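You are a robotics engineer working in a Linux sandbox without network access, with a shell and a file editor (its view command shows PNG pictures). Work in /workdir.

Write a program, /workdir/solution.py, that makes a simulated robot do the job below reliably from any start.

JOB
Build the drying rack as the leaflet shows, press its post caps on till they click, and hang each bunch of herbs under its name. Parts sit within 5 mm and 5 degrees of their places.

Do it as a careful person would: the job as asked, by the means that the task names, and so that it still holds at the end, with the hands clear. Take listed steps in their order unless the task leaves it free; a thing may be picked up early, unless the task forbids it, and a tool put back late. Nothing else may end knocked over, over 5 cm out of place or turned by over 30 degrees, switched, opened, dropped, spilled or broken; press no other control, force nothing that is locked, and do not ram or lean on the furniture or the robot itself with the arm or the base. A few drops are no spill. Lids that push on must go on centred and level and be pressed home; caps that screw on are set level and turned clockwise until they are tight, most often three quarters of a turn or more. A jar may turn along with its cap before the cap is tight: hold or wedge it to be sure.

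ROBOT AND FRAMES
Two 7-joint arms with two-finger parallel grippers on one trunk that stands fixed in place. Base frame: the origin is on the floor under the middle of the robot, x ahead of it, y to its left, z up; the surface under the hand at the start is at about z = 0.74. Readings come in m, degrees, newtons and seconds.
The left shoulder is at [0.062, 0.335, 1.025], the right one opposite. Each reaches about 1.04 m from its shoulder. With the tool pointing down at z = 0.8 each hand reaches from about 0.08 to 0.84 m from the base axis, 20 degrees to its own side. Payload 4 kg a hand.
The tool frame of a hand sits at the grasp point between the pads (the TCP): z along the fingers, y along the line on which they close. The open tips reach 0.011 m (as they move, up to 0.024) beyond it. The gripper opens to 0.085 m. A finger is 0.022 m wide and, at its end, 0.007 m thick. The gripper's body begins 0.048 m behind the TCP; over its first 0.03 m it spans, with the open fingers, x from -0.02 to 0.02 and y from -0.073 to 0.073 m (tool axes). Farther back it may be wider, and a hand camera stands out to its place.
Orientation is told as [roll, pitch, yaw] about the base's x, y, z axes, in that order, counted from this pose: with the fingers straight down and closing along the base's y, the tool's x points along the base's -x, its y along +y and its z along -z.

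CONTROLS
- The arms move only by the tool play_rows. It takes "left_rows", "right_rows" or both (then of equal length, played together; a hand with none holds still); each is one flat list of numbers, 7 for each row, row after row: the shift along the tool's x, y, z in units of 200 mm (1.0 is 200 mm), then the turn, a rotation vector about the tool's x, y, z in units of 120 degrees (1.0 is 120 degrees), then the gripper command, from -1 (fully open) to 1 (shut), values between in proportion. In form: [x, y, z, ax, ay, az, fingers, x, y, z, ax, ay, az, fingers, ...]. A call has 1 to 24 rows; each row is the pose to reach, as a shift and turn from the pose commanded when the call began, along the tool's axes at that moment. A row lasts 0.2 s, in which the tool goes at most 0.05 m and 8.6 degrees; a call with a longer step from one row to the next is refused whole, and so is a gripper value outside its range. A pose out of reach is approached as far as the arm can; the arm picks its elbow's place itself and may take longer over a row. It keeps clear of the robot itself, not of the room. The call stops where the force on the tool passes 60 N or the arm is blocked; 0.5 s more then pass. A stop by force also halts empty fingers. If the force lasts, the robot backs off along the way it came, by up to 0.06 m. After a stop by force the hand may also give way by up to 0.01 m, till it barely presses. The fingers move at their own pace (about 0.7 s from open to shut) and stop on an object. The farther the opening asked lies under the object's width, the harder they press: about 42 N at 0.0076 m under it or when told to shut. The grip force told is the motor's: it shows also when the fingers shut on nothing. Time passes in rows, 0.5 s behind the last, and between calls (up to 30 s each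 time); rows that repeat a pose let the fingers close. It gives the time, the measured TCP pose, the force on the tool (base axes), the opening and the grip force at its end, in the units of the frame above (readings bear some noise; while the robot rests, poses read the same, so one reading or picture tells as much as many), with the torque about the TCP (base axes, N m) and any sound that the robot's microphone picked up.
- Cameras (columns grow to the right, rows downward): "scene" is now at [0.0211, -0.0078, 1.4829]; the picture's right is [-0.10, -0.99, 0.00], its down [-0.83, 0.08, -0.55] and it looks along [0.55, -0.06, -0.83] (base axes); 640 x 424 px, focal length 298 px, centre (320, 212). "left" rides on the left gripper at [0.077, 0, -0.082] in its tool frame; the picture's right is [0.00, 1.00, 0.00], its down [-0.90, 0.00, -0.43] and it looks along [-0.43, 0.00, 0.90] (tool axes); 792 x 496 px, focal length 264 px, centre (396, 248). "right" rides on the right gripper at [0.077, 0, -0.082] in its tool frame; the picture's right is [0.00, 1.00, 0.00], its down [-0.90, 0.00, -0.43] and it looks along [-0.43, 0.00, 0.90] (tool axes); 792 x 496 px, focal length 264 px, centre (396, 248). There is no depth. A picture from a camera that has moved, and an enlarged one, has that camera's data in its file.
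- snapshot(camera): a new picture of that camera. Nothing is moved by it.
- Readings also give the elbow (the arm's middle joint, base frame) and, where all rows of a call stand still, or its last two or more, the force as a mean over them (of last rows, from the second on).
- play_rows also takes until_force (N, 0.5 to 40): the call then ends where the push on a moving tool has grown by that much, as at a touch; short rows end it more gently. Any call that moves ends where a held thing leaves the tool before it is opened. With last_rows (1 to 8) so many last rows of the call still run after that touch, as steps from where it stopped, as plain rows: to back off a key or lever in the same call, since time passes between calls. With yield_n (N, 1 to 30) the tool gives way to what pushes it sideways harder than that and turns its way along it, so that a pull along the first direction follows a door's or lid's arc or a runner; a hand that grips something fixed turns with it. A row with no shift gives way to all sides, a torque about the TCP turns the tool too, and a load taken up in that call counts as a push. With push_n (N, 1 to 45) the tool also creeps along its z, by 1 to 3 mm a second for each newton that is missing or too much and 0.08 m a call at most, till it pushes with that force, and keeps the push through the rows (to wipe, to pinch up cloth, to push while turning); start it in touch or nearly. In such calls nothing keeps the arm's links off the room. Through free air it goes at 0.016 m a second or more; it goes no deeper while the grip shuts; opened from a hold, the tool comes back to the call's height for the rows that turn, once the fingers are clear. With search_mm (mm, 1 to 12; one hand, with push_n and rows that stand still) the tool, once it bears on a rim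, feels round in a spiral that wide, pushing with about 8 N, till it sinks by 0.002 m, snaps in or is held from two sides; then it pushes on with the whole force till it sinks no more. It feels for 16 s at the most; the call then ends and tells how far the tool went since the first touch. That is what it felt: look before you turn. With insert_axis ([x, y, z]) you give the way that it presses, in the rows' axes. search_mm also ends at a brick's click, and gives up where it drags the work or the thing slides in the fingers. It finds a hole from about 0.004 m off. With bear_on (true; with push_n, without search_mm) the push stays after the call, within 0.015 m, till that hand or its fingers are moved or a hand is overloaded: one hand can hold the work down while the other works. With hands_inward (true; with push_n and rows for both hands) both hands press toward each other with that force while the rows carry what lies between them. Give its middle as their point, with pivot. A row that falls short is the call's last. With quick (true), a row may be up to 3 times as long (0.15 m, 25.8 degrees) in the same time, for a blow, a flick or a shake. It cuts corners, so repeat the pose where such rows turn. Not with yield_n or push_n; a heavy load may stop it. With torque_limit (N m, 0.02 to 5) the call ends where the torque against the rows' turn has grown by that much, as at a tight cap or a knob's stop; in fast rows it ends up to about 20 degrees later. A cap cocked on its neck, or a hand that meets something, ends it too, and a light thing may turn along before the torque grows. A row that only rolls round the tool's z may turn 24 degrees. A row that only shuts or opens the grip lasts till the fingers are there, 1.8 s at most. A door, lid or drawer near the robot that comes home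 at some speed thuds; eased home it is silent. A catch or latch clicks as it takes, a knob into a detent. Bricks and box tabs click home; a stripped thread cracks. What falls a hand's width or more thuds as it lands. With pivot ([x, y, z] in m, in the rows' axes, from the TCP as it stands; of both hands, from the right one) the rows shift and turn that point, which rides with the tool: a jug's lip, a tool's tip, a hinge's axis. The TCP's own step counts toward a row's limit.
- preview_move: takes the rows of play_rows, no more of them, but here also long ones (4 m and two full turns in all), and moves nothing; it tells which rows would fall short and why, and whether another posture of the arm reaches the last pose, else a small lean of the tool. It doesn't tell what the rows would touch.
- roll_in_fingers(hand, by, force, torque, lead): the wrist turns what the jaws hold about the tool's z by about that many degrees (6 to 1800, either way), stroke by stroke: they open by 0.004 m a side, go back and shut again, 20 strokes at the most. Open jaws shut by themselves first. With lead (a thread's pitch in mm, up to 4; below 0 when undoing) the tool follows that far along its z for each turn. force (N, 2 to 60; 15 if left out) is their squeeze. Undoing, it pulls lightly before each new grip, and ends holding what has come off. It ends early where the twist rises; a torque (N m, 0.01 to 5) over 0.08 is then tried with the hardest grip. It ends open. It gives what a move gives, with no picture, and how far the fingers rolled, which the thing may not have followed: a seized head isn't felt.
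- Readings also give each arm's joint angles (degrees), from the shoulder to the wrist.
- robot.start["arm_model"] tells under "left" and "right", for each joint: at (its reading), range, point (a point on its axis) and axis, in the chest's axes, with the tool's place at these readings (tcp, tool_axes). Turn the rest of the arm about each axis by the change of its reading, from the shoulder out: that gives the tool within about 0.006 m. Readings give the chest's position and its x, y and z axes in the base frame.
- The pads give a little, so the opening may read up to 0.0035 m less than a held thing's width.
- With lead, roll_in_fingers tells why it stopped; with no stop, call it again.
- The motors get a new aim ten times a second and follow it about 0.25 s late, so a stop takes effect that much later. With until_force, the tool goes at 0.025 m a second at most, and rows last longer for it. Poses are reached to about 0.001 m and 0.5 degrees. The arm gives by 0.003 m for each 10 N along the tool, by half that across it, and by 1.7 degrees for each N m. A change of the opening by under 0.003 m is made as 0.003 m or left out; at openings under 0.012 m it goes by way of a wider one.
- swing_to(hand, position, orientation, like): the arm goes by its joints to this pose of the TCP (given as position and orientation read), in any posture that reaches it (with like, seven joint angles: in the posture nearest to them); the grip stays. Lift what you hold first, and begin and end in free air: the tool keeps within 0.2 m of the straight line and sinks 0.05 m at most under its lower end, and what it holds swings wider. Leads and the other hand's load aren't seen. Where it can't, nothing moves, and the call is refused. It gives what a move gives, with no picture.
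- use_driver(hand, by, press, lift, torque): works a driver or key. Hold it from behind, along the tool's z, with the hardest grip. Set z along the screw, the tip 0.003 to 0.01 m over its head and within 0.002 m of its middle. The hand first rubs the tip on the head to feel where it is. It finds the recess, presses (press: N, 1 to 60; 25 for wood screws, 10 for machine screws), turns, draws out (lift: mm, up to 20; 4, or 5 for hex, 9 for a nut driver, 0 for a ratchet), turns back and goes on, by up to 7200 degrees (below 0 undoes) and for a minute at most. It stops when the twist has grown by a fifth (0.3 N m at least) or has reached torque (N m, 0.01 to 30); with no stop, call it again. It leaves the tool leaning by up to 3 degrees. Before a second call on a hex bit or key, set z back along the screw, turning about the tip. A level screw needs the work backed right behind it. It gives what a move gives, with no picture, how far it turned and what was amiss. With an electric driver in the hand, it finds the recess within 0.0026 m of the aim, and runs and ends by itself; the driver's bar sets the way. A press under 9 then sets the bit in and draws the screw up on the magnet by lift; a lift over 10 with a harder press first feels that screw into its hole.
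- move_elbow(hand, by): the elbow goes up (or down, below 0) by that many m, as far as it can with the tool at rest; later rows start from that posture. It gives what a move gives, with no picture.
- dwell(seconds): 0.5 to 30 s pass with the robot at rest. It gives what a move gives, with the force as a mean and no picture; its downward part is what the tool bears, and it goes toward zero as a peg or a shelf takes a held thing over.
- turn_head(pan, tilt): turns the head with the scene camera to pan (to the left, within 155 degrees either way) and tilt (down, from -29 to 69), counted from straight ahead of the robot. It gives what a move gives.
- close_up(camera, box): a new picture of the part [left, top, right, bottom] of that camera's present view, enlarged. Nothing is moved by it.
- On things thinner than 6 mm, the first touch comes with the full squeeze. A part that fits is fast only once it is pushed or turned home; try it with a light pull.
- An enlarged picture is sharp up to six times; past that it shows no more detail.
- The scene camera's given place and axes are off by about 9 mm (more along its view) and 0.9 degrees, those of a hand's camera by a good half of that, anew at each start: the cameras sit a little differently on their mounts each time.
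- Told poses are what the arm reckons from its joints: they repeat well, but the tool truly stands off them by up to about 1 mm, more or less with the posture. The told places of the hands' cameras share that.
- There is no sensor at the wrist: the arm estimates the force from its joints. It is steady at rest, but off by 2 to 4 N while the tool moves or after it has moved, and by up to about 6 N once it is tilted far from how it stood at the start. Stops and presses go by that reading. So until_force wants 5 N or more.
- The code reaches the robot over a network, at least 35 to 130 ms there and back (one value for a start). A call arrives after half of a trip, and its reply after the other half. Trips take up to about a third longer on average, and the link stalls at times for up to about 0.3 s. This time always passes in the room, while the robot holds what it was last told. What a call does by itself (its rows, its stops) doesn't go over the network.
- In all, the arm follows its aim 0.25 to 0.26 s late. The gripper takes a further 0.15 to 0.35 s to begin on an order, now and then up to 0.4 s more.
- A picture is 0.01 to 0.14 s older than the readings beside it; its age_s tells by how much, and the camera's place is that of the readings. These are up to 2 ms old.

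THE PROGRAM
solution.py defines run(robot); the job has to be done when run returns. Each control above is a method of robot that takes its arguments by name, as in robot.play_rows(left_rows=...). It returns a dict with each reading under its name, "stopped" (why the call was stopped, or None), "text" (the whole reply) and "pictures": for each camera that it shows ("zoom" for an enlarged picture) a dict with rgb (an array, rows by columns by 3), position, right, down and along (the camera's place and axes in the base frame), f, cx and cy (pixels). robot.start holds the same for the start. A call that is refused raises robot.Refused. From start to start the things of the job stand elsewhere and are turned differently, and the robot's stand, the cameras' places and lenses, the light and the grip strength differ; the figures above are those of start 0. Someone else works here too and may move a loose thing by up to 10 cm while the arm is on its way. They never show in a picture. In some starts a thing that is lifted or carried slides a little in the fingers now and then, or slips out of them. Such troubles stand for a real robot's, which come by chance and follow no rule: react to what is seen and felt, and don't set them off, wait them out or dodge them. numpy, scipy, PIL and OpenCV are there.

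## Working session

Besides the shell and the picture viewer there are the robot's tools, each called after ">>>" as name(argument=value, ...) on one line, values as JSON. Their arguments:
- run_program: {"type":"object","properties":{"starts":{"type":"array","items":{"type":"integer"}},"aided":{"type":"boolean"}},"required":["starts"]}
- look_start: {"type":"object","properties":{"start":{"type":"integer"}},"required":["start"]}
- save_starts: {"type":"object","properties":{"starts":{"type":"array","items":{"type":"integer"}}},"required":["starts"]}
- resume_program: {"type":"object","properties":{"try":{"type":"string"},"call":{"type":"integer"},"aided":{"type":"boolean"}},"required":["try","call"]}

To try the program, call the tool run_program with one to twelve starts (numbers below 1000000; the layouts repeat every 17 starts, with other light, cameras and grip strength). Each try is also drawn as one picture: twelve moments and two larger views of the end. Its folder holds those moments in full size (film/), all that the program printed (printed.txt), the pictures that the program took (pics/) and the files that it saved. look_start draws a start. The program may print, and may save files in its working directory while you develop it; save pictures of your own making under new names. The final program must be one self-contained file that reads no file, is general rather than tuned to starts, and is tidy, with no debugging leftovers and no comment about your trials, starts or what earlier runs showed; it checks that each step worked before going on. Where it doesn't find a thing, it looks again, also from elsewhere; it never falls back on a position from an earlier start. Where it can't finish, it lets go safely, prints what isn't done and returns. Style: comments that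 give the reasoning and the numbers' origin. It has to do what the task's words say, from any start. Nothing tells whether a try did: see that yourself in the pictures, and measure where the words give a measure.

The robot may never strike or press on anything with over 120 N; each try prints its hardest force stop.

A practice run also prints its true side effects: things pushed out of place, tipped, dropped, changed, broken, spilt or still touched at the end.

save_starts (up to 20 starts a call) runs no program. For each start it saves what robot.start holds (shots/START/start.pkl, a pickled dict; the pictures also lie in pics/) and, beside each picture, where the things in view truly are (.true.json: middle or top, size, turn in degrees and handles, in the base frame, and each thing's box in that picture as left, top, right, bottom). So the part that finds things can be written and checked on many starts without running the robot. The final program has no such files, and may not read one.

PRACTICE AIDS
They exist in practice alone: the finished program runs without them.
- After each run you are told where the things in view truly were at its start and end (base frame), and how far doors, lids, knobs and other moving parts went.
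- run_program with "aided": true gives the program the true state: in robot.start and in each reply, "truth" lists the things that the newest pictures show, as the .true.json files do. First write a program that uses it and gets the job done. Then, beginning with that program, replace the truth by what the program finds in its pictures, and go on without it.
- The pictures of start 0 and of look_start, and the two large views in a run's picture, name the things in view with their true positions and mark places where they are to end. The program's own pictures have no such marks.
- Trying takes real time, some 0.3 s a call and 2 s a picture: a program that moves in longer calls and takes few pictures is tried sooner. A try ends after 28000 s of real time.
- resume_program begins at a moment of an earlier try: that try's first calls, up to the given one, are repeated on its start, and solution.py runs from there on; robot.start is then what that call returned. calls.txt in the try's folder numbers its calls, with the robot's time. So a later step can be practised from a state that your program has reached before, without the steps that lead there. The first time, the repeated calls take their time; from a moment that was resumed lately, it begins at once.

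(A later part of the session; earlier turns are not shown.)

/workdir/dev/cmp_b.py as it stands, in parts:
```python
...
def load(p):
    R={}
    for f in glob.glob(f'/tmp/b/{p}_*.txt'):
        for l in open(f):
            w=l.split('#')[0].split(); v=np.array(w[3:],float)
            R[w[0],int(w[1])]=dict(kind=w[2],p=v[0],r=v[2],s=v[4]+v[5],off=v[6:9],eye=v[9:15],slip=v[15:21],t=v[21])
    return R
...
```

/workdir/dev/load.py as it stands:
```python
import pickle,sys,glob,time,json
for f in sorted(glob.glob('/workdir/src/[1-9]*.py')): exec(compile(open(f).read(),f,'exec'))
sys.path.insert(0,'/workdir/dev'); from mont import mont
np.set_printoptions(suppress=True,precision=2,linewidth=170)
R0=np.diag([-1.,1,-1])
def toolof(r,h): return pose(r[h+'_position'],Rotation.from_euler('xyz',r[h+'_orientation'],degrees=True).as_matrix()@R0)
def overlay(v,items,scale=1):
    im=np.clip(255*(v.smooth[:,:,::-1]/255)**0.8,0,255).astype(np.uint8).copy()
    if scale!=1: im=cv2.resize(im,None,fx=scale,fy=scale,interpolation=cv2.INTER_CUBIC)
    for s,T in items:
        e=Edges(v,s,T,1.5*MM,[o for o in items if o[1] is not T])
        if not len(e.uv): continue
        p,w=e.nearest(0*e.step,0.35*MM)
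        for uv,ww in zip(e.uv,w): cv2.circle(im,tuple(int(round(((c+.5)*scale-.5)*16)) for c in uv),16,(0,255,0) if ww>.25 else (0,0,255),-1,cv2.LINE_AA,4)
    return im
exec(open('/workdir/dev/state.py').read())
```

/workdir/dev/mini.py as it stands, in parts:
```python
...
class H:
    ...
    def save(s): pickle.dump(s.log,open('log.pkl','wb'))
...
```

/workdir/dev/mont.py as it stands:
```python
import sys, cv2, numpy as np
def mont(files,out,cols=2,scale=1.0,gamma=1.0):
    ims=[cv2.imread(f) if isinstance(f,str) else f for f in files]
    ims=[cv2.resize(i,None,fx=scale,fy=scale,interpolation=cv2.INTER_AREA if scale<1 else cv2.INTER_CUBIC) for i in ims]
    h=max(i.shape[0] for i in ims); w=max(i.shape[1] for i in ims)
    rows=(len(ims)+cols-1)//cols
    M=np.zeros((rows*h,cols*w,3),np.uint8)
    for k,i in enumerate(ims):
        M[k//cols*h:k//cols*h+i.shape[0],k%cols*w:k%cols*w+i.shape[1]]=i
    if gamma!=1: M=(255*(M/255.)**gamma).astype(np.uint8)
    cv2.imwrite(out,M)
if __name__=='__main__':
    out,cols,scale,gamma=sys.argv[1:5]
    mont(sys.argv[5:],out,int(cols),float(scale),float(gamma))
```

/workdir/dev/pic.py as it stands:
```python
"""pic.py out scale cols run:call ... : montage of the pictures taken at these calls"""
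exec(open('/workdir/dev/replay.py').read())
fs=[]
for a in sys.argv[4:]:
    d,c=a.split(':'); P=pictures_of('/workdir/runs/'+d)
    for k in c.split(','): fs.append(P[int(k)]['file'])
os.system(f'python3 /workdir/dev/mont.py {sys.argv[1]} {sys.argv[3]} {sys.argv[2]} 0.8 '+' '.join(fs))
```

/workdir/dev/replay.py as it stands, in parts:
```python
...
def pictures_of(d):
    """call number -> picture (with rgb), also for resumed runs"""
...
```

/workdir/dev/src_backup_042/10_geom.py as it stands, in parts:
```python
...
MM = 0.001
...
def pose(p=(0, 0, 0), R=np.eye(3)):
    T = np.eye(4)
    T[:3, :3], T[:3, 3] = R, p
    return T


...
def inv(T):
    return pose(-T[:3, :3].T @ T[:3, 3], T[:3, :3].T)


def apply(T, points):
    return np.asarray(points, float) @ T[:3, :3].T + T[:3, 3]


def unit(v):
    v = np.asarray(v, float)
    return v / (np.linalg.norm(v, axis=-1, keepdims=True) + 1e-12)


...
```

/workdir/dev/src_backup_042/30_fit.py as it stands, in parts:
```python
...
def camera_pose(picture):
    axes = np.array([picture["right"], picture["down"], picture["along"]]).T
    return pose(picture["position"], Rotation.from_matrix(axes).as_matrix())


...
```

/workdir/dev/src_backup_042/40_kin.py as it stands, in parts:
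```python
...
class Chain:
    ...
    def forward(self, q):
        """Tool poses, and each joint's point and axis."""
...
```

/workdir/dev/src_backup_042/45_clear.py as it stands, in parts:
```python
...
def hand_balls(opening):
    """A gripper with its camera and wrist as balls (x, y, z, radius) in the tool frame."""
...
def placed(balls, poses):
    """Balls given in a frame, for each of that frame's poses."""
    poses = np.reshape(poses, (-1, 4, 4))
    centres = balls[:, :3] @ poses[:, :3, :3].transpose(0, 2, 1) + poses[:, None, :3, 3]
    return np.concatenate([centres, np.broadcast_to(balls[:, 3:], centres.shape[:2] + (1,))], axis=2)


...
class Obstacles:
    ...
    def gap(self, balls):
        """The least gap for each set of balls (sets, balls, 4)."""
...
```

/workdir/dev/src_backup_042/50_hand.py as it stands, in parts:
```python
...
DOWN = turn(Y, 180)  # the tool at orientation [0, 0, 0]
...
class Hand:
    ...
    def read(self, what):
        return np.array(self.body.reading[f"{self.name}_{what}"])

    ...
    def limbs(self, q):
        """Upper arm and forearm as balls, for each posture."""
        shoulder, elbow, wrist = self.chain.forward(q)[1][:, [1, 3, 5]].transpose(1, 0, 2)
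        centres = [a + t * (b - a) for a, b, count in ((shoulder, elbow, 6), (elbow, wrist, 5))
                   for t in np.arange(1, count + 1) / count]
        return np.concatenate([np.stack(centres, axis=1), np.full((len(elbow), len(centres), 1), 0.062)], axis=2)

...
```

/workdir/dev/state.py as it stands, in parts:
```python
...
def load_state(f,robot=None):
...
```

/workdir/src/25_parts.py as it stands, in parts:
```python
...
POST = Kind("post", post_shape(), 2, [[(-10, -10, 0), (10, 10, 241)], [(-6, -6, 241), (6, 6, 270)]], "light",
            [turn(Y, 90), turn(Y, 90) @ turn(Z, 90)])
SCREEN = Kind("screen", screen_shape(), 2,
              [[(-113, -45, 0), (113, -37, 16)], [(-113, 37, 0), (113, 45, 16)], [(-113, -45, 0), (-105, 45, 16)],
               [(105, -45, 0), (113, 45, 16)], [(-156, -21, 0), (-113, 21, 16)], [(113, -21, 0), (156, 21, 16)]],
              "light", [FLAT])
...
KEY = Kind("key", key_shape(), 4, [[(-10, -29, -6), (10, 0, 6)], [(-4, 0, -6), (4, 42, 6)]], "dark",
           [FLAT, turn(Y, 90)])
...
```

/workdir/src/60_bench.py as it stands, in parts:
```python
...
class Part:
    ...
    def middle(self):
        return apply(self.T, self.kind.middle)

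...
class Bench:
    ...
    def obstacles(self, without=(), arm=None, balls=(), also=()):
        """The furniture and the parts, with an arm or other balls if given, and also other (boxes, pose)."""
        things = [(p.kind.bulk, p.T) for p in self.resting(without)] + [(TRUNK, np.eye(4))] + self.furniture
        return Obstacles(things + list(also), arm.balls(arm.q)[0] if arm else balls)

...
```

```bash
cd /workdir && cat src/50_hand.py
```

```text
# ---------------------------------------------------------------- the robot

DOWN = turn(Y, 180)  # the tool at orientation [0, 0, 0]
OPEN = 0.085
# Where the cameras are told to ride on the tools: the mean of many readings, as one is 0.5 mm off.
RIDES = {name: shift(0.077, 0, z) @ turn(Y, -25.48) @ turn(Z, 90)
         for name, z in (("left", -0.0807), ("right", -0.0816))}


class Trouble(Exception):
    """A step did not go as planned."""


class NoWay(Trouble):
    """An arm can't get where it should."""


class Astray(Trouble):
    """The rack may no longer be where it stood."""


class Body:
    """The robot with its latest readings, and the last sound that it heard."""

    def __init__(self, robot):
        self.robot, self.reading, self.sound = robot, robot.start, ""
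        self.hands = [Hand(self, "left"), Hand(self, "right")]
        self.scene = Camera(self, "scene")

    @property
    def clicked(self):
        return "snap" in self.sound or "click" in self.sound

    def call(self, control, **arguments):
        try:
            reply = getattr(self.robot, control)(**arguments)
        except self.robot.Refused as refusal:
            raise NoWay(f"{control} was refused ({refusal})") from refusal
        if "time" in reply:  # a picture comes without readings
            self.reading, self.sound = reply, str(reply.get("heard") or self.sound)
            for hand in self.hands:
                hand.tool = hand.read_tool()
        return reply


class Camera:
    """A camera on a hand or on the head, with the correction of its told place."""

    def __init__(self, body, name, hand=None):
        self.body, self.name, self.hand = body, name, hand
        self.mount = np.eye(4)
        self.table = None  # the bare table's colour in this camera
        self.first = View(self, body.robot.start["pictures"][name])
        self.told = RIDES[name] if hand else self.first.T

    def carrier(self):
        return self.hand.tool if self.hand else np.eye(4)

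    @property
    def on_tool(self):
        return self.told @ self.mount

    def place(self):
        return self.carrier() @ self.on_tool

    def correct(self, change, views):
        self.mount = self.mount @ change
        for view in views:
            if view.camera is self:
                view.T = view.T @ change

    def look(self, points=None):
        """A new view: the whole picture, or as enlarged as will still show the points."""
        whole, box = self.first.size, None
        if points is not None:
            uv = np.clip(self.first.project(points, self.place())[0], 0, whole)
            size = whole * max((np.ptp(uv, axis=0) / whole).max() * 1.1, 1 / 6)  # sharp up to six times
            if size[0] < 0.8 * whole[0]:
                corner = np.clip((uv.min(0) + uv.max(0) - size) / 2, 0, whole - size)
                box = [int(v) for v in np.r_[corner, corner + size]]
        if box:
            picture = self.body.call("close_up", camera=self.name, box=box)["pictures"]["zoom"]
        else:
            picture = self.body.call("snapshot", camera=self.name)["pictures"][self.name]
        if self.hand:  # a picture tells the hand's pose more finely than a reading does
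            self.hand.tool = camera_pose(picture) @ inv(self.told)
        else:
            self.told = camera_pose(picture)
        return View(self, picture, self.mount, self.blocked())

    def blocked(self):
        """A test for what the robot hides from this camera as it stands now."""
        balls = np.vstack([h.limbs(h.q)[0] if h is self.hand else h.balls(h.q, False)[0] for h in self.body.hands])
        if not self.hand:
            return lambda points, eye: behind(balls, points, eye)
        into, fingers = inv(self.hand.tool), finger_boxes(self.hand.width)
        return lambda points, eye: behind(balls, points, eye) | hidden(fingers, apply(into, points), apply(into, eye))


class Hand:
    """One arm with its gripper. load is the part it holds, grip that part's pose in the tool
    frame, and gripped the opening that was read on it."""

    def __init__(self, body, name):
        self.body, self.name = body, name
        start = body.reading
        self.chain = Chain(start["arm_model"][name], pose(start["chest position"], np.array(start["chest axes"]).T))
        self.side = np.sign(self.chain.shoulder[1])
        self.opening, self.load, self.grip, self.gripped = OPEN, None, None, 0.0
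        self.tool = self.read_tool()
        self.camera = Camera(body, name, self)
        # Its parking places beside the shoulder, near and far, and the room that it takes at the far one.
        self.parks = [shift(x, y * self.side, z) @ turn(Z, 180 + yaw * self.side) @ DOWN
                      for x, y, z, yaw in ((0.32, 0.52, 1.08, 45), (0.1, 0.72, 1.12, 80))]
        self.parked = Obstacles([], self.balls(self.chain.postures(self.parks[1])[0])[0])

    def read(self, what):
        return np.array(self.body.reading[f"{self.name}_{what}"])

    def read_tool(self):
        R = Rotation.from_euler("xyz", self.read("orientation"), degrees=True).as_matrix()
        return pose(self.read("position"), R) @ DOWN

    @property
    def q(self):
        return self.read("joint angles")

    @property
    def width(self):
        return float(self.read("width"))

    @property
    def emptied(self):
        """Whether its load has slipped out, so that the fingers have closed further."""
        return self.load is not None and self.width < self.gripped - 3.5 * MM

    @property
    def other(self):
        return self.body.hands[self is self.body.hands[0]]

    def limbs(self, q):
        """Upper arm and forearm as balls, for each posture."""
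        shoulder, elbow, wrist = self.chain.forward(q)[1][:, [1, 3, 5]].transpose(1, 0, 2)
        centres = [a + t * (b - a) for a, b, count in ((shoulder, elbow, 6), (elbow, wrist, 5))
                   for t in np.arange(1, count + 1) / count]
        return np.concatenate([np.stack(centres, axis=1), np.full((len(elbow), len(centres), 1), 0.062)], axis=2)

    def bulk(self, opening):
        """The gripper with what it holds, or else opened that far, as balls in the tool frame."""
        if not self.load:
            return hand_balls(opening)
        return np.vstack([hand_balls(self.width), placed(self.load.kind.balls, self.grip)[0]])

    def balls(self, q, loaded=True):
        """The whole arm as balls, for each posture."""
        balls = self.bulk(max(self.width, self.opening)) if loaded else hand_balls(max(self.width, self.opening))
        return np.concatenate([self.limbs(q), placed(balls, self.chain.forward(q)[0])], axis=1)

    def move(self, control, **arguments):
        """Makes a call that moves this hand, and checks its load. Returns why it stopped, or None."""
        stopped = self.body.call(control, **arguments)["stopped"]
        if self.emptied:
            raise Trouble(f"the {self.load.kind.name} slipped out of the {self.name} hand")
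        return stopped

    # ---- moves along a given way

    def play(self, poses, **options):
        """One call's rows through these poses of the TCP. Returns why it stopped, or None."""
        moves = [untwist(inv(self.tool) @ T) for T in poses]
        rows = [[*(x[:3] / 0.2), *(np.degrees(x[3:]) / 120), 1 - 2 * self.opening / OPEN] for x in moves]
        stopped = self.move("play_rows", **{f"{self.name}_rows": np.ravel(rows).tolist()}, **options)
        # Readings scatter more than the arm does, so a short move is mostly taken on trust.
        miss = (poses[-1] - self.tool)[:3, 3]
        if not stopped and np.linalg.norm(miss) < 2.5 * MM:
            self.tool = pose(miss * max(0, 0.8 - np.linalg.norm(moves[-1][:3]) / 0.1)) @ self.tool
        return stopped

    def follow(self, poses, step=0.045, degrees=8.0):
        """Goes through poses in free air, by at most these steps a row. An arm that is held up
        without a stop still aims at the last row, so it is led back to before where it got."""
        for rows in paced([self.tool] + list(poses), step, degrees):
            way = [self.tool] + rows
            stopped = self.play(rows)
            if stopped or stride(self.tool, rows[-1], 0.01, 3) > 1:
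                if not stopped:
                    got, self.tool = np.argmin([stride(self.tool, T, step, degrees) for T in way]), rows[-1]
                    self.play(way[max(0, got - 2):][::-1])
                raise Astray(f"the {self.name} arm was held up on its way")

    def go(self, T, step=0.025):
        self.follow([T], step, 6.0)

    def hone(self, T, points=np.zeros((1, 3)), tolerance=0.3 * MM):
        """Goes to T, and corrects until these points of the tool frame are where they belong. The
        wrist has 0.6 degrees of play, so a smaller turn is made up for by a shift where that will do."""
        for _ in range(5):
            errors = apply(T, points) - apply(self.tool, points)
            if apart(self.tool, T)[1] > 0.7 or np.linalg.norm(errors[0] - errors[-1]) > 3 * tolerance:
                self.go(T, 0.01)
            elif np.linalg.norm(errors.mean(0)) > tolerance:
                self.go(pose(errors.mean(0)) @ self.tool, 0.01)

    def feel(self, move, force, step=1.5 * MM):
        """Creeps by move, or until the push grows by force. Tells whether it met something. A stop
        takes 0.25 s, so at 1.5 mm a row the arm (0.3 mm per N) presses some 6 N harder."""
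        poses = straight([self.tool, pose(move) @ self.tool], step, 2)[1:]
        return any(self.play(poses[i:i + 24], until_force=force) for i in range(0, len(poses), 24))

    def press(self, way, most):
        """Presses along way, aiming 3 mm (3 to 9 N) further each time, till something clicks or the
        push has reached most, and goes back. Tells whether it clicked."""
        unloaded, self.body.sound = self.read("wrist_force"), ""
        for aim in np.arange(3, 46, 3) * MM:
            self.play([pose(3 * MM * way) @ self.tool])
            note("pressing", (unloaded - self.read("wrist_force")) @ way, self.body.sound)  # dev
            if self.body.clicked or (unloaded - self.read("wrist_force")) @ way > most:
                break
        self.play([pose(-share * aim * way) @ self.tool for share in (0.25, 0.5, 0.75, 1, 1)])
        return self.body.clicked

    def grope(self, way):
        """Presses along way and feels round in a spiral till the load sinks in."""
        self.play([self.tool], push_n=10, search_mm=4, insert_axis=(way @ self.tool[:3, :3]).tolist())

    def fingers(self, opening):
        """Opens or shuts the fingers; a single row lasts till they are there."""
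        self.opening = float(np.clip(opening, 0, OPEN))
        self.play([self.tool])

    def let_go(self):
        """Opens the fingers by 5 mm a side and draws the hand back along them."""
        part, self.load = self.load, None
        part.T = self.tool @ self.grip
        self.fingers(self.gripped + 0.01)
        self.go(self.tool @ shift(z=-0.07), 0.015)

    # ---- moves by a way of its own

    def ways(self, poses, obstacles):
        """Postures at the first pose from which straight moves reach the others, with their strains."""
        q = self.chain.postures(poses[0])[:10] if self.chain.stretch(poses) < 1 else []
        return self.usable(q, poses, obstacles) if len(q) else (np.zeros((0, 7)), np.zeros(0))

    def ease(self, poses, obstacles):
        """What it costs the arm to get to the first pose and on to the others; infinite if it can't."""
        goals, strains = self.ways(poses, obstacles)
        return np.min(strains + np.linalg.norm(goals - self.q, axis=1) / 150, initial=np.inf)

    def usable(self, q, poses, obstacles):
        steps, strain = self.chain.trace(q, straight(poses))
        clear = obstacles.gap(self.limbs(steps.reshape(-1, 7))).reshape(len(steps), -1).min(0) > 0.005
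        clear &= self.other.parked.gap(self.balls(steps[0], False)) > 0.025
        strain = strain + (steps[0, :, 5] < 0)  # to bend the wrist the other way takes a swing
        good = clear & np.isfinite(strain)
        return np.atleast_2d(q)[good], strain[good]

    def route(self, goal, obstacles, margin):
        """Postures that lead clear of the obstacles to the goal when joined by even turns of the
        joints, or None. They are picked from postures above both ends and nearer the robot."""
        ends = np.array([self.q, goal])
        mixed = ends[0] + np.array([0, 0, 0.3, 0.5, 0.7, 1, 1])[:, None] * (ends[1] - ends[0])
        seeds, targets = [], []
        for q, T in zip(mixed[1:-1], self.chain.forward(mixed[1:-1])[0]):
            for back, out, up in itertools.product((0, 0.1, 0.2), (0, 0.15), (0, 0.07, 0.15, 0.25, 0.35)):
                seeds.append(q)
                targets.append(shift(-back, out * self.side, up) @ T)
        vias, arrived = self.chain.solve(np.array(targets), seeds)
        vias = vias[arrived & np.isfinite(self.chain.strain(vias)) & (obstacles.gap(self.balls(vias)) > 0.03)]
        nodes = np.vstack([ends, vias])
        places = self.chain.forward(nodes)[0][:, :3, 3]
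        lengths = cdist(nodes, nodes) + 200 * cdist(places, places) + 15  # degrees; a corner costs 15
        # The margin holds all along, except about a ball that has less at an end, and near that end.
        tight = np.array([(obstacles.gap(balls[:, None]) + cdist(balls[:, :3], balls[:, :3]) / 4).min(1)
                          for balls in self.balls(ends)]) - 2 * MM
        checked = set()
        for _ in range(150):
            before = dijkstra(lengths, indices=0, return_predecessors=True)[1]
            chain = [1]
            while before[chain[-1]] >= 0:
                chain.append(before[chain[-1]])
            if chain[-1] != 0:
                return None
            for a, b in zip(chain, chain[1:]):
                if (a, b) not in checked:
                    path = joint_path(nodes[[a, b]], 2)
                    near = cdist(self.chain.forward(path)[0][:, :3, 3], places[:2])
                    least = np.minimum(margin, (tight + near[:, :, None] / 4).min(1))
                    if (obstacles.gap(self.balls(path).reshape(-1, 1, 4)) < least.ravel()).any():
                        lengths[a, b] = lengths[b, a] = np.inf
                        break
                    checked.add((a, b))
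            else:
                return nodes[chain[::-1]]
        return None

    def ease_out(self, obstacles):
        """Swings a little way out of a tight spot, with no part of the arm coming closer to anything
        than it is now or than 12 mm. Tells whether it was in one and has gained room."""
        gaps = obstacles.gap(self.balls(self.q)[0][:, None])
        near = self.q + np.random.default_rng(0).normal(scale=6, size=(600, 7))
        room = np.where(np.isfinite(self.chain.strain(near)), obstacles.gap(self.balls(near)), -1)
        for i in np.argsort(-room)[:60]:
            if gaps.min() < 0.015 and room[i] > gaps.min() + 5 * MM:
                path = self.balls(joint_path(np.array([self.q, near[i]]), 1))
                if all((obstacles.gap(balls[:, None]) > np.minimum(gaps - 1 * MM, 0.012)).all() for balls in path):
                    note("ease out", self.name, gaps.min(), room[i])  # dev
                    self.swing(near[i])
                    return True
        return False

    def travel(self, poses, obstacles, tries=3):
        """Goes round the obstacles to the first pose, in a posture fit for straight moves to the others."""
        goals, strains = self.ways(poses, obstacles)
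        ranking = np.argsort(strains + np.linalg.norm(goals - self.q, axis=1) / 150)
        for order, margin in itertools.product((ranking[:2], ranking[2:6]), (0.025, 0.012)):
            routes = [nodes for nodes in (self.route(goals[i], obstacles, margin) for i in order) if nodes is not None]
            if routes:
                break
        else:
            if len(goals) and tries > 1 and self.ease_out(obstacles):
                return self.travel(poses, obstacles, tries - 1)
            raise NoWay(f"the {self.name} arm finds no way")
        for nodes in routes:
            tools = list(self.chain.forward(joint_path(nodes))[0][1:-1]) + poses[:1]
            # Rows leave the elbow to the arm; they will do if it then arrives as fit as planned.
            steps, strain = self.chain.trace(self.q, tools)
            then = self.usable(steps[-1], poses, obstacles)[1]
            clear = obstacles.gap(self.limbs(steps[:, 0])).min() > 0.005
            if np.isfinite(strain[0]) and clear and len(then) and then[0] < strains[order[0]] + 0.8:
                note("rows", self.name, len(nodes), "to", steps[-1, 0], "strain", then[0], strains[order[0]])  # dev
                return self.follow(tools)
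        note("swing", self.name, len(routes[0]), self.q, "to", routes[0][-1], strains[order[0]])  # dev
        for q in routes[0][1:]:
            self.swing(q)
        self.go(poses[0])

    def swing(self, goal):
        """Turns the joints evenly to a posture, by up to 70 degrees at a time and by less where
        that is refused. It doesn't stop with the wrist straight, where a pose leaves the posture open."""
        stops = [q for q in joint_path(np.array([self.q, goal]), 10)[1:-1] if abs(q[5]) > 12] + [goal]
        count = len(stops)
        while stops:
            count = min(count, max(1, sum(np.abs(q - self.q).max() <= 70 for q in stops)))
            T = self.chain.forward(stops[count - 1])[0][0] @ DOWN
            angles = Rotation.from_matrix(T[:3, :3]).as_euler("xyz", degrees=True)
            try:
                stopped = self.move("swing_to", hand=self.name, position=T[:3, 3].tolist(), orientation=angles.tolist(),
                                    like=stops[count - 1].tolist())
            except NoWay:
                if count == 1:
                    raise
                count //= 2
                continue
            # The rest of the route is clear only from the posture that was planned.
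            if stopped or np.abs(self.q - stops[count - 1]).max() > 25:
                raise Astray(f"the {self.name} arm did not swing to where it should")
            stops, count = stops[count:], len(stops)


def joint_path(nodes, step=4):
    """Postures at most step degrees apart along even turns from node to node."""
    parts = [np.linspace(a, b, int(np.abs(b - a).max() / step) + 2)[1:] for a, b in zip(nodes, nodes[1:])]
    return np.vstack([nodes[:1]] + parts)
```

```bash
cd /workdir && python3 dev/pic.py pics/m.png 0.9 2 042_start177:308,313 042_start174:306,320 && ls runs/042_start177/fit_03* runs/042_start174/fit_03* | head -40
```

```text
runs/042_start174/fit_0320.jpg
runs/042_start174/fit_0343.jpg
runs/042_start174/fit_0345.jpg
runs/042_start174/fit_0352.jpg
runs/042_start174/fit_0359.jpg
runs/042_start174/fit_0364.jpg
runs/042_start174/fit_0368.jpg
runs/042_start174/fit_0372.jpg
runs/042_start174/fit_0386.jpg
runs/042_start174/fit_0388.jpg
runs/042_start174/fit_0391.jpg
runs/042_start174/fit_0395.jpg
runs/042_start174/fit_0398.jpg
runs/042_start177/fit_0303.jpg
runs/042_start177/fit_0359.jpg
runs/042_start177/fit_0361.jpg
runs/042_start177/fit_0364.jpg
runs/042_start177/fit_0371.jpg
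runs/042_start177/fit_0378.jpg
runs/042_start177/fit_0383.jpg
runs/042_start177/fit_0387.jpg
runs/042_start177/fit_0391.jpg
```

View /workdir/pics/m.png

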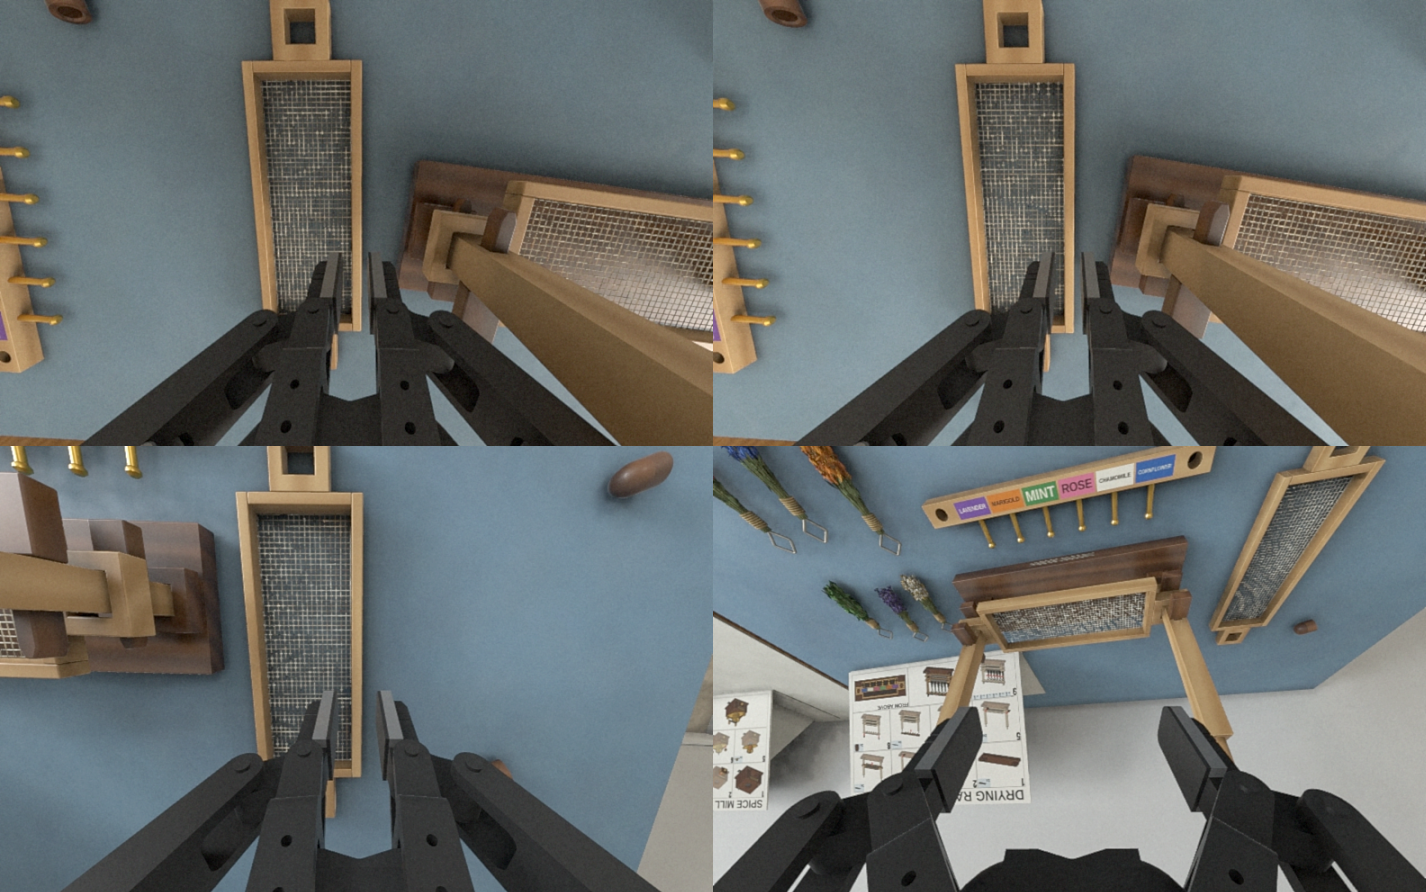

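```bash
cd /workdir && cat src/45_clear.py && sed -n 1,60p dev/t_sim.py && ls runs/042_start177/ | grep -v fit_ | head -50 | tr '\n' ' '
```

```text
# ---------------------------------------------------------------- keeping clear

def hand_balls(opening):
    """A gripper with its camera and wrist as balls (x, y, z, radius) in the tool frame."""
    y, z = opening / 2 / MM, tip_reach(opening) / MM
    balls = [(0, 0, -92, 42), (0, 0, -130, 47), (0, 0, -175, 50), (0, 0, -220, 50), (0, 0, -265, 52),
             (77, 0, -90, 24), (50, 0, -112, 26), (-45, 0, -100, 22)]
    for s in (-1, 1):
        balls += [(x, s * (y + 3.8), z - back, 3.8) for x in (-7.2, 0, 7.2) for back in (3.8, 13, 22, 31)]
        balls += [(x, s * (y + 9.7), z - back, 3.8) for x in (-3.5, 3.5) for back in (8.5, 17, 26, 34)]
        balls += [(0, s * (y + 14), z - 47, 14), (60, s * 25, -155, 33), (0, s * 22, -68, 22)]
        balls += [(x, s * (0.6 * y + 34), -62, 15) for x in (-6, 6)]
    return np.array(balls) * MM


def placed(balls, poses):
    """Balls given in a frame, for each of that frame's poses."""
    poses = np.reshape(poses, (-1, 4, 4))
    centres = balls[:, :3] @ poses[:, :3, :3].transpose(0, 2, 1) + poses[:, None, :3, 3]
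    return np.concatenate([centres, np.broadcast_to(balls[:, 3:], centres.shape[:2] + (1,))], axis=2)


def behind(balls, points, eye):
    """Which points the balls hide from eye."""
    far, near = np.linalg.norm(points - eye, axis=1), np.linalg.norm(balls[:, :3] - eye, axis=1)
    cone = np.sqrt(np.maximum(0, 1 - (balls[:, 3] / near) ** 2)).astype(np.float32)
    cosines = unit(points - eye).astype(np.float32) @ unit(balls[:, :3] - eye).T.astype(np.float32)
    return ((cosines > cone) & (far[:, None] > near)).any(1)


class Obstacles:
    """What a hand must keep clear of: things as (boxes, pose), and balls."""

    FAR = 0.04  # wider gaps are not told apart

    def __init__(self, things, balls):
        boxes = [(apply(T, box.mean(0)), T[:3, :3], np.ptp(box, axis=0) / 2, 0) for some, T in things for box in some]
        boxes += [(ball[:3], np.eye(3), np.zeros(3), ball[3]) for ball in balls]
        self.centres, self.axes, self.halves, self.radii = map(np.array, zip(*boxes))
        self.sizes = np.linalg.norm(self.halves, axis=1) + self.radii

    def gap(self, balls):
        """The least gap for each set of balls (sets, balls, 4)."""
        flat = balls.reshape(-1, 4)
        b, o = np.nonzero(cdist(flat[:, :3], self.centres) < flat[:, 3:] + self.sizes + self.FAR)
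        local = np.einsum("ni,nij->nj", flat[b, :3] - self.centres[o], self.axes[o])
        gaps = np.linalg.norm(np.maximum(np.abs(local) - self.halves[o], 0), axis=1) - flat[b, 3] - self.radii[o]
        least = np.full(len(balls), self.FAR)
        np.minimum.at(least, b // balls.shape[1], gaps)
        return least


"""plans a whole job from a state with all moves made true by fiat: finds dead ends in the planning"""
import os
os.environ['OMP_NUM_THREADS']=os.environ['OPENBLAS_NUM_THREADS']='1'
exec(open('/workdir/dev/replay.py').read())
cv2.setNumThreads(1)
import traceback
def fake(B):
    b=B.bench
    class R:
        class Refused(Exception): pass
        def __getattr__(s,n): raise End(n)
    B.body.robot=R()
    def setq(h,q):
        T=h.chain.forward(q)[0][0]; B.body.reading[h.name+'_joint angles']=list(q); h.tool=T
    def play(s,poses,**o):
        steps,strain=s.chain.trace(s.q,poses)
        if not np.isfinite(strain[0]): note('  (strained)',s.name,steps[-1,0])
        setq(s,steps[-1,0]); s.tool=poses[-1]
        B.body.reading[s.name+'_width']=max(s.opening,s.want if getattr(s,'want',0) else 0)
    Hand.play=play
    Hand.swing=lambda s,q:setq(s,q)
    Hand.press=lambda s,w,m:True
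    Camera.look=lambda s,p=None:s
    Handler.check=lambda s,h,p,felt=False:None
    take=Handler.take
    def t(s,part,grasp,then=None):
        grasp.hand.want=grasp.width; take(s,part,grasp,then)
    Handler.take=t
    lg=Hand.let_go
    def l(s): s.want=0; lg(s)
    Hand.let_go=l
    Rack.find=lambda s,v:s.T
    Rack.holds=lambda s,*a:True
    Fitting.holds=lambda s:True
    Fitting.measure=lambda s,*a,**k:None
    def ff(s,base): 
        base.checked=True
        if base.kind is BASE and base.T[:3,1]@base.middle<0: base.T=base.T@turn(Z,180)
    Builder.find_lettering=ff
class Stop(Exception): pass
tr=[0]; log=[]
def note(*a):
    if a[0] in('ease out','hook','TROUBLE','aside','path','  (strained)') or (a[0]=='watch' and a[2] is None): log.append(' '.join(str(round(float(x),2) if isinstance(x,(float,np.floating)) else x) for x in a))
    if os.environ.get("V"): print(round(time.time()-t0),*a,flush=True)
    if a[0]=="TROUBLE":
        tr[0]+=1
        if tr[0]>7: raise Stop()
def checkpoint(b): pass
def show(*a): pass
B=load_state(sys.argv[1]); fake(B); b=B.bench
for h in B.hands: h.want=h.gripped if h.load else 0
if os.environ.get('MID'):  # things are moved in mid-job
    rng=np.random.default_rng(int(sys.argv[2])); moved=set(); take0=Handler.take; gapmm=float(os.environ.get('GAP',3))
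    def take1(s,part,grasp,then=None):
        if id(part) not in moved and rng.random()<float(os.environ['MID']):
            moved.add(id(part))
            for _ in range(200):
                a=rng.uniform(0,2*np.pi); r=rng.uniform(0.03,0.1); p=part
                T=shift(r*np.cos(a),r*np.sin(a))@pose(p.middle)@turn(Z,rng.uniform(-10,10))@pose(-p.middle)@p.T
                if not (b.plan.outline(p.kind,T,gapmm*MM)&(~b.top|b.covered(b.resting([p]),0))).any():
calls.txt film film.png log.pkl notes.txt pics printed.txt solution.py state_0.pkl state_101.pkl state_127.pkl state_137.pkl state_158.pkl state_167.pkl state_187.pkl state_197.pkl state_224.pkl state_234.pkl state_260.pkl state_275.pkl state_283.pkl state_303.pkl state_313.pkl state_321.pkl state_329.pkl state_344.pkl state_354.pkl state_391.pkl state_407.pkl state_418.pkl state_451.pkl state_456.pkl state_466.pkl state_486.pkl state_500.pkl state_516.pkl state_525.pkl state_53.pkl state_557.pkl state_570.pkl state_578.pkl state_60.pkl state_604.pkl state_613.pkl state_637.pkl state_647.pkl state_667.pkl state_676.pkl state_700.pkl state_710.pkl 
```

```bash
cd /workdir && cat > dev/t_near.py <<'E'
exec(open('/workdir/dev/replay.py').read())
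B=load_state(sys.argv[1]); b=B.bench
h=B.hands[0]
for pos,ori,q in (([0.6653,0.1939,0.7938],[0.6,15.2,-177.4],[14.2,47.9,-0.6,85.2,8.0,32.5,-23.2]),([0.6644,0.1922,0.7983],[0.8,15.1,-177.2],[14.2,47.4,-0.5,85.2,7.5,32.9,-23.0])):
    T=pose(np.array(pos),Rotation.from_euler('xyz',ori,degrees=True).as_matrix())@DOWN
    for p in b.parts:
        if p.kind is POST or p.kind is KEY:
            c=apply(inv(T)@p.T,p.kind.corners)/MM
            print(p.kind.name,np.round(p.middle,3),'in tool',c.min(0).round(),c.max(0).round())
            if p.kind is POST:
                for z in (0.85,0.9,0.95,0.98,1.0,1.02):
                    print('   ',z,(apply(inv(T),np.r_[p.middle[:2],z])/MM).round())
    ob=b.obstacles([p for p in b.parts if p.kind is SCREEN and not p.seat])
    bl=placed(hand_balls(0.0139),T)[0]
    g=ob.gap(bl[:,None]); 
    for i in np.argsort(g)[:4]: print((hand_balls(0.0139)[i]/MM).round(),g[i]/MM)
    print('limbs',ob.gap(h.limbs(np.array(q))[0][:,None])/MM)
    print((apply(inv(T),h.chain.forward(np.array(q))[1][0])/MM).round())
E
python3 dev/t_near.py runs/042_start177/state_313.pkl; sed -n 1,60p src/25_parts.py
```

```text
post [0.67 0.12 0.88] in tool [ -27.   59. -210.] [64. 83. 54.]
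    0.85 [ 14.  71. -54.]
    0.9 [  27.   72. -102.]
    0.95 [  40.   72. -150.]
    0.98 [  48.   72. -179.]
    1.0 [  53.   73. -198.]
    1.02 [  58.   73. -218.]
post [ 0.65 -0.15  0.88] in tool [ -60.  327. -217.] [ 30. 351.  47.]
    0.85 [-20. 339. -60.]
    0.9 [  -6.  339. -108.]
    0.95 [   7.  340. -157.]
    0.98 [  15.  340. -185.]
    1.0 [  20.  340. -205.]
    1.02 [  25.  341. -224.]
key [0.66 0.12 0.79] in tool [-42.  56. -15.] [31. 79. 16.]
key [ 0.64 -0.15  0.79] in tool [-75. 324. -22.] [ -2. 347.   9.]
key [ 0.64 -0.14  0.84] in tool [-64. 324. -63.] [  9. 348. -32.]
key [0.66 0.12 0.83] in tool [-31.  56. -56.] [ 42.  80. -25.]
[  60.   25. -155.   33.] 5.7938014559258955
[  6.  38. -62.  15.] 6.825183884561
[ -6.  38. -62.  15.] 8.122712246474684
[  0.  21. -23.  14.] 13.92520423042264
limbs [40. 40. 40. 40. 40. 40. 40. 40. 40. 40. 40.]
[[-551. -161. -258.]
 [-515. -165. -381.]
 [-333. -125. -477.]
 [-153.  -72. -574.]
 [ -52.  -22. -399.]
 [  -0.    1. -309.]
 [  -1.    1. -142.]]
post [0.67 0.12 0.88] in tool [ -27.   57. -206.] [63. 82. 59.]
    0.85 [ 13.  70. -49.]
    0.9 [ 26.  70. -97.]
    0.95 [  39.   71. -146.]
    0.98 [  47.   71. -174.]
    1.0 [  52.   72. -194.]
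    1.02 [  58.   72. -213.]
post [ 0.65 -0.15  0.88] in tool [ -61.  325. -212.] [ 29. 350.  53.]
    0.85 [-21. 337. -55.]
    0.9 [  -8.  338. -103.]
    0.95 [   5.  339. -151.]
    0.98 [  13.  339. -180.]
    1.0 [  18.  339. -199.]
    1.02 [  23.  340. -219.]
key [0.66 0.12 0.79] in tool [-42.  54. -10.] [30. 78. 20.]
key [ 0.64 -0.15  0.79] in tool [-76. 322. -17.] [ -4. 345.  14.]
key [ 0.64 -0.14  0.84] in tool [-65. 322. -57.] [  8. 346. -26.]
key [0.66 0.12 0.83] in tool [-31.  54. -51.] [ 42.  78. -20.]
[  60.   25. -155.   33.] 4.6399034962486745
[  6.  38. -62.  15.] 5.390848306420101
[ -6.  38. -62.  15.] 9.220070488994098
[  0.  21. -23.  14.] 12.828787437246822
limbs [40. 40. 40. 40. 40. 40. 40. 40. 40. 40. 40.]
[[-551. -164. -253.]
 [-516. -167. -376.]
 [-334. -127. -474.]
 [-156.  -74. -573.]
 [ -53.  -23. -398.]
 [  -0.   -1. -309.]
 [  -0.   -1. -142.]]
# The sizes are in mm, measured on the parts in close pictures. The rack's frame is the base's:
# x along it, y to the back, z up from its underside. The lettered side is its front.
POST_X = 135           # sockets, screen ears and rail holes from the middle
SOCKET_TOP = 34
SOCKET_FLOOR = 4
POST_SHOULDER = 241    # from the post's foot, as are the next two
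POST_TIP = 270
KEY_HOLES = (52, 94)   # middles of the 9 x 13 holes for the 8 x 12 keys
RAIL_HEIGHT = 18
CAP_HEIGHT = 28
PEG_PITCH = 39
PEG_TIP = 49           # from the rail's middle line; the knob is its last 6 mm
LOOP = 14.1            # from the middle of a bunch's diamond loop to its corners


def base_shape():
    s = Shape()
    s.box((-160, -55, 0), (160, 55, 18.5))
    for x in (-POST_X, POST_X):
        s.collar(x, 44, 20.8, 18.5, SOCKET_TOP, without=[(2, 0)])
    return s.done()


def post_shape():
    """Its foot is at the origin and its key holes run along y."""
    s = Shape()
    s.box((-10, -10, 0), (10, 10, POST_SHOULDER))
    s.rod((0, 0, POST_SHOULDER), (0, 0, POST_TIP - 3), 6)
    s.rod((0, 0, POST_TIP - 3), (0, 0, POST_TIP), 6, 3.5)
    s.ring((0, 0, POST_TIP), X, Y, 3.5, 8)
    s.solid((-4.5, -4.5, POST_SHOULDER), (4.5, 4.5, POST_TIP))
    for z, side in itertools.product(KEY_HOLES, (-1, 1)):
        s.mouth((0, 10 * side, z), 4.5 * X, 6.4 * Z, side * Y)
    return s.done()


def screen_shape():
    s = Shape()
    s.box_edges((-113, -45, 0), (113, 45, 16))
    s.mouth((0, 0, 16), 105 * X, 37 * Y, Z)
    for side in (-1, 1):
        s.solid((-113, 45 * side, 0), (113, 37 * side, 16))
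        s.solid((114 * side, -45, 0), (105 * side, 45, 16))
        s.collar(POST_X * side, 42, 22.5, 0, 16, without=[(0, int(side < 0))])
        s.mouth((POST_X * side, 0, 0), 11.25 * X, 11.25 * Y, -Z)
    return s.done()


def peg_x(index):
    return (index - 2.5) * PEG_PITCH


def rail_shape():
    """Its pegs point to the front, each under a 37 x 17 label."""
    s = Shape()
    s.box((-152, -12, 0), (152, 12, RAIL_HEIGHT))
    for side, z in itertools.product((-1, 1), (0, RAIL_HEIGHT)):
        s.ring((POST_X * side, 0, z), X, Y, 6.5)
    for x in map(peg_x, range(6)):
        s.rod((x, -12, 9), (x, 6 - PEG_TIP, 9), 2.9)
```

```bash
cd /workdir && ls runs/042_start177/film; python3 - <<'E'
from PIL import Image
import glob
fs=sorted(glob.glob('runs/042_start177/film/*'))
ims=[Image.open(f).convert('RGB') for f in fs]
print([i.size for i in ims])
w,h=ims[0].size
M=Image.new('RGB',(w*2,h*2))
for k,i in enumerate([3,4,5,6]): M.paste(ims[i].resize((w,h)),((k%2)*w,(k//2)*h))
M.save('pics/m.png')
E
```

```text
00_0s.png
01_65s.png
02_119s.png
03_179s.png
04_256s.png
05_372s.png
06_579s.png
07_826s.png
08_1019s.png
09_1195s.png
10_1482s.png
11_1675s.png
[(640, 400), (640, 400), (640, 400), (640, 400), (640, 400), (640, 400), (640, 400), (640, 400), (640, 400), (640, 400), (640, 400), (640, 400)]
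```

View /workdir/pics/m.png

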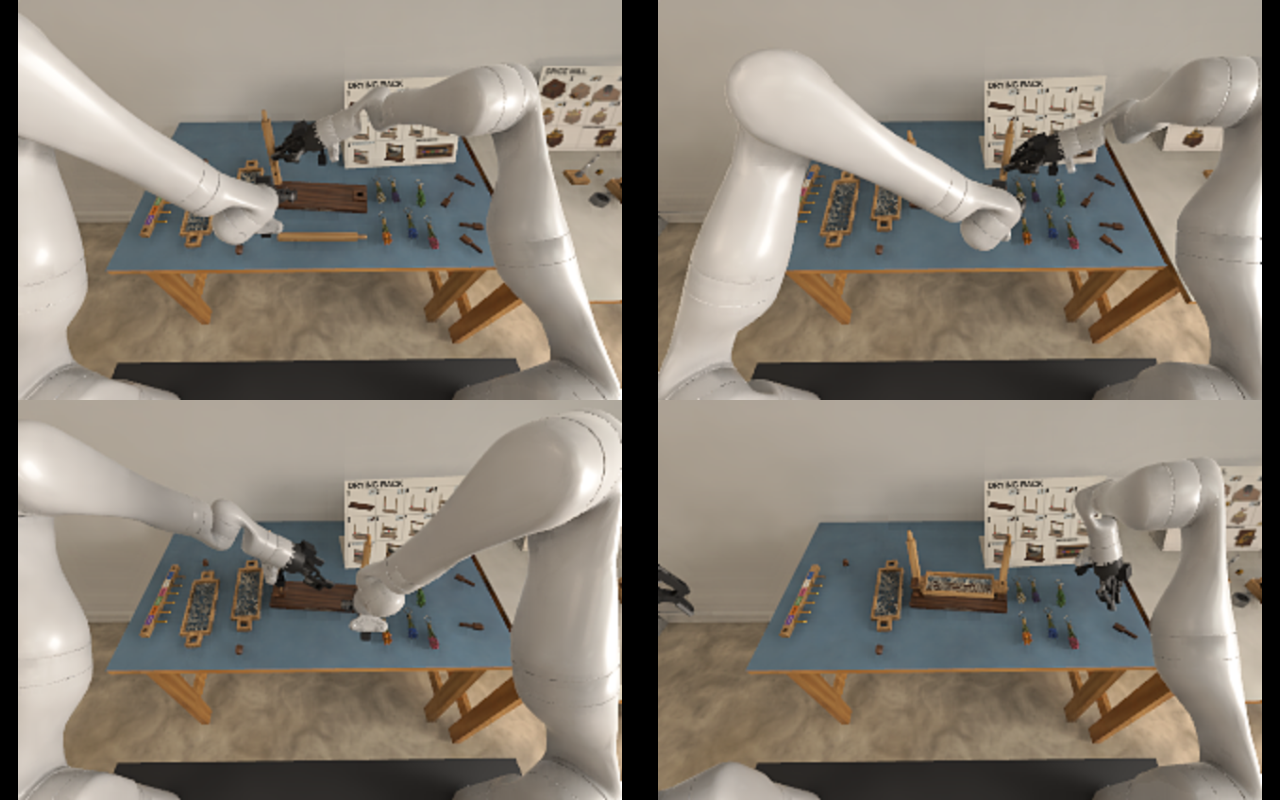

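```bash
cd /workdir && cat dev/replay.py | head -80; cat dev/pic.py; grep -n "def tip_reach" -A22 src/*.py | head -60
```

```text
exec(open('/workdir/dev/load.py').read())
import os
def note(*a): print(*[round(float(x),2) if isinstance(x,(float,np.floating)) else x for x in a],flush=True)
class End(Exception): pass
def load_run(d):
    start,L=pickle.load(open(d+'/log.pkl','rb'))
    for k,p in start['pictures'].items(): p['rgb']=cv2.imread(f'{d}/pics/000_{k}.png')[:,:,::-1]
    files=[f for f in sorted(glob.glob(d+'/pics/*.png'),key=lambda f:(int(f.split('/')[-1].split('_')[0]),f)) if '/000_' not in f]; i=0
    for n,kw,r in L:
        for p in r.get('pictures',{}).values(): p['file']=files[i]; i+=1
    return start,L
class Replay:
    class Refused(Exception): pass
    def __init__(s,d): s.start,s.L=load_run(d); s.i=0
    def __getattr__(s,name):
        def f(**kw):
            if s.i>=len(s.L): raise End('log ends')
            n,k,r=s.L[s.i]; s.i+=1
            if n!=name: raise End(f'call {s.i}: {name} but log has {n}')
            if 'refused' in r: raise s.Refused(r['refused'])
            r=dict(r); r['pictures']={a:dict(p,rgb=cv2.imread(p['file'])[:,:,::-1]) for a,p in r['pictures'].items()}
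            return r
        return f
def all_views(d):
    """every picture of a run as a View, with the body's state at that moment"""
    R=Replay(d); body=Body(R); out=[]
    for n,kw,r in R.L:
        if 'refused' in r: R.i+=1; continue
        if n in('snapshot','close_up'):
            cam=body.scene if kw['camera']=='scene' else body.hands[kw['camera']=='right'].camera
            rep=body.call(n); p=list(rep['pictures'].values())[0]
            if cam.hand: cam.hand.tool=camera_pose(p)@inv(cam.told)
            v=View(cam,p,np.eye(4),cam.blocked()); v.tool=cam.hand.tool if cam.hand else None; v.width=cam.hand.width if cam.hand else None; v.call=R.i; out.append(v)
        else: body.call(n)
    return body,out
def pictures_of(d):
    """call number -> picture (with rgb), also for resumed runs"""
    start,L=pickle.load(open(d+'/log.pkl','rb'))
    files=sorted(glob.glob(d+'/pics/*.png'),key=lambda f:(int(f.split('/')[-1].split('_')[0]),f)); n=sum(len(r.get('pictures',{})) for _,_,r in L); files=files[len(files)-n:]
    base=int(open(d+'/printed.txt').read().split("'base': ")[1].split(',')[0].split('}')[0]) if "'base'" in open(d+'/printed.txt').read() else 0
    pics={}; i=0
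    for k,(n,kw,r) in enumerate(L):
        for p in r.get('pictures',{}).values():
            p['file']=files[i]; p['camera']=kw.get('camera'); pics[k+base+1]=p; i+=1
    return pics
def view_of(b,p):
    p['rgb']=cv2.imread(p['file'])[:,:,::-1]
    cam=b.body.scene if p['camera']=='scene' else b.hands[p['camera']=='right'].camera
    v=View(cam,p,cam.mount); v.tool=camera_pose(p)@inv(cam.told); return v
"""pic.py out scale cols run:call ... : montage of the pictures taken at these calls"""
exec(open('/workdir/dev/replay.py').read())
fs=[]
for a in sys.argv[4:]:
    d,c=a.split(':'); P=pictures_of('/workdir/runs/'+d)
    for k in c.split(','): fs.append(P[int(k)]['file'])
os.system(f'python3 /workdir/dev/mont.py {sys.argv[1]} {sys.argv[3]} {sys.argv[2]} 0.8 '+' '.join(fs))
src/20_shape.py:107:def tip_reach(opening):
src/20_shape.py-108-    """How far the finger tips stand beyond the TCP: they swing forward as they close, on
src/20_shape.py-109-    links of 57 mm, from 11 mm when open to 24 mm."""
src/20_shape.py-110-    return np.sqrt(0.057 ** 2 - (opening / 2 - 0.006) ** 2) - 0.0328
src/20_shape.py-111-
src/20_shape.py-112-
src/20_shape.py-113-def finger_boxes(opening):
src/20_shape.py-114-    """Pads, links and palm of a gripper as boxes in its tool frame."""
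src/20_shape.py-115-    y, z = opening / 2, tip_reach(opening)
src/20_shape.py-116-    boxes = [[(-0.038, -0.045, -0.16), (0.038, 0.045, -0.075)], [(-0.02, -0.045, -0.08), (0.02, 0.045, -0.048)]]
src/20_shape.py-117-    for s in (-1, 1):
src/20_shape.py-118-        boxes += [[(-0.0115, s * y, z - 0.038), (0.0115, s * (y + 0.008), z + 0.0005)],
src/20_shape.py-119-                  [(-0.0145, s * (y + 0.001), z - 0.055), (0.0145, s * (y + 0.027), z - 0.036)],
src/20_shape.py-120-                  [(-0.02, s * y * 0.5, -0.08), (0.02, s * (y * 0.6 + 0.048), z - 0.048)]]
src/20_shape.py-121-    return np.sort(np.array(boxes), axis=1)
src/20_shape.py-122-
src/20_shape.py-123-
```

```bash
cd /workdir && cat > dev/t_hand.py <<'E'
"""overlays the ball model of the other hand on whole pictures that show it side-on"""
exec(open('/workdir/dev/replay.py').read())
cands=[]
for d in sys.argv[1:]:
    start,L=pickle.load(open(d+'/log.pkl','rb')); P=pictures_of(d); last=start
    for k,(n,kw,r) in enumerate(L):
        if 'time' in r: last=r
        if k+1 in P and kw.get('camera') in('left','right'):
            p=P[k+1]; o='left' if kw['camera']=='right' else 'right'
            T=pose(np.array(last[o+'_position']),Rotation.from_euler('xyz',last[o+'_orientation'],degrees=True).as_matrix())@DOWN
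            C=camera_pose(p); c=apply(T,np.array([0,0,-0.065])); v=c-C[:3,3]; dist=np.linalg.norm(v)
            l=apply(inv(C),c); 
            if l[2]<0.05: continue
            uv=l[:2]/l[2]*p['f']+(p['cx'],p['cy']); m=0.07/l[2]*p['f']
            if last[o+'_width']<0.025 and dist<0.35 and m<uv[0]<792-m and m*0.7<uv[1]<496-m*0.7:
                cands.append((abs(unit(v)@T[:3,0]),d,k+1,p,T,last[o+'_width'],dist))
cands.sort(key=lambda c:-c[0]); out=[]
for s,d,k,p,T,w,dist in cands[:4]:
    print(s,d,k,w,dist)
    im=cv2.imread(p['file']); C=camera_pose(p); S=2; im=cv2.resize(im,None,fx=S,fy=S)
    im=np.clip((im/255.)**0.55*255,0,255).astype(np.uint8)
    for bl in placed(hand_balls(w),T)[0]:
        l=apply(inv(C),bl[:3]); uv=(l[:2]/l[2]*p['f']+(p['cx'],p['cy']))*S
        if l[2]>0.03 and bl[3]>0.01: cv2.circle(im,tuple(int(x) for x in uv),int(bl[3]/np.linalg.norm(l)*p['f']*S),(0,255,0),1)
    l=apply(inv(C),apply(T,np.array([0,0,-0.07]))); uv=((l[:2]/l[2]*p['f']+(p['cx'],p['cy']))*S).astype(int)
    im=cv2.copyMakeBorder(im,400,400,400,400,0); out.append(im[uv[1]+400-240:uv[1]+400+240,uv[0]+400-350:uv[0]+400+350])
cv2.imwrite('/workdir/pics/m.png',np.vstack([np.hstack(out[:2]),np.hstack(out[2:])]))
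E
python3 dev/t_hand.py runs/042_start17[0-8] runs/041_start15[6-9]
```

```text
0.6430059095972268 runs/042_start172 386 0.0179 0.25499413449777053
0.5961793027791632 runs/042_start172 382 0.008 0.2742795956680628
0.5856586844697568 runs/041_start159 166 0.0079 0.2392149776221813
0.5838567950867183 runs/042_start177 224 0.0182 0.2833808541583205
```

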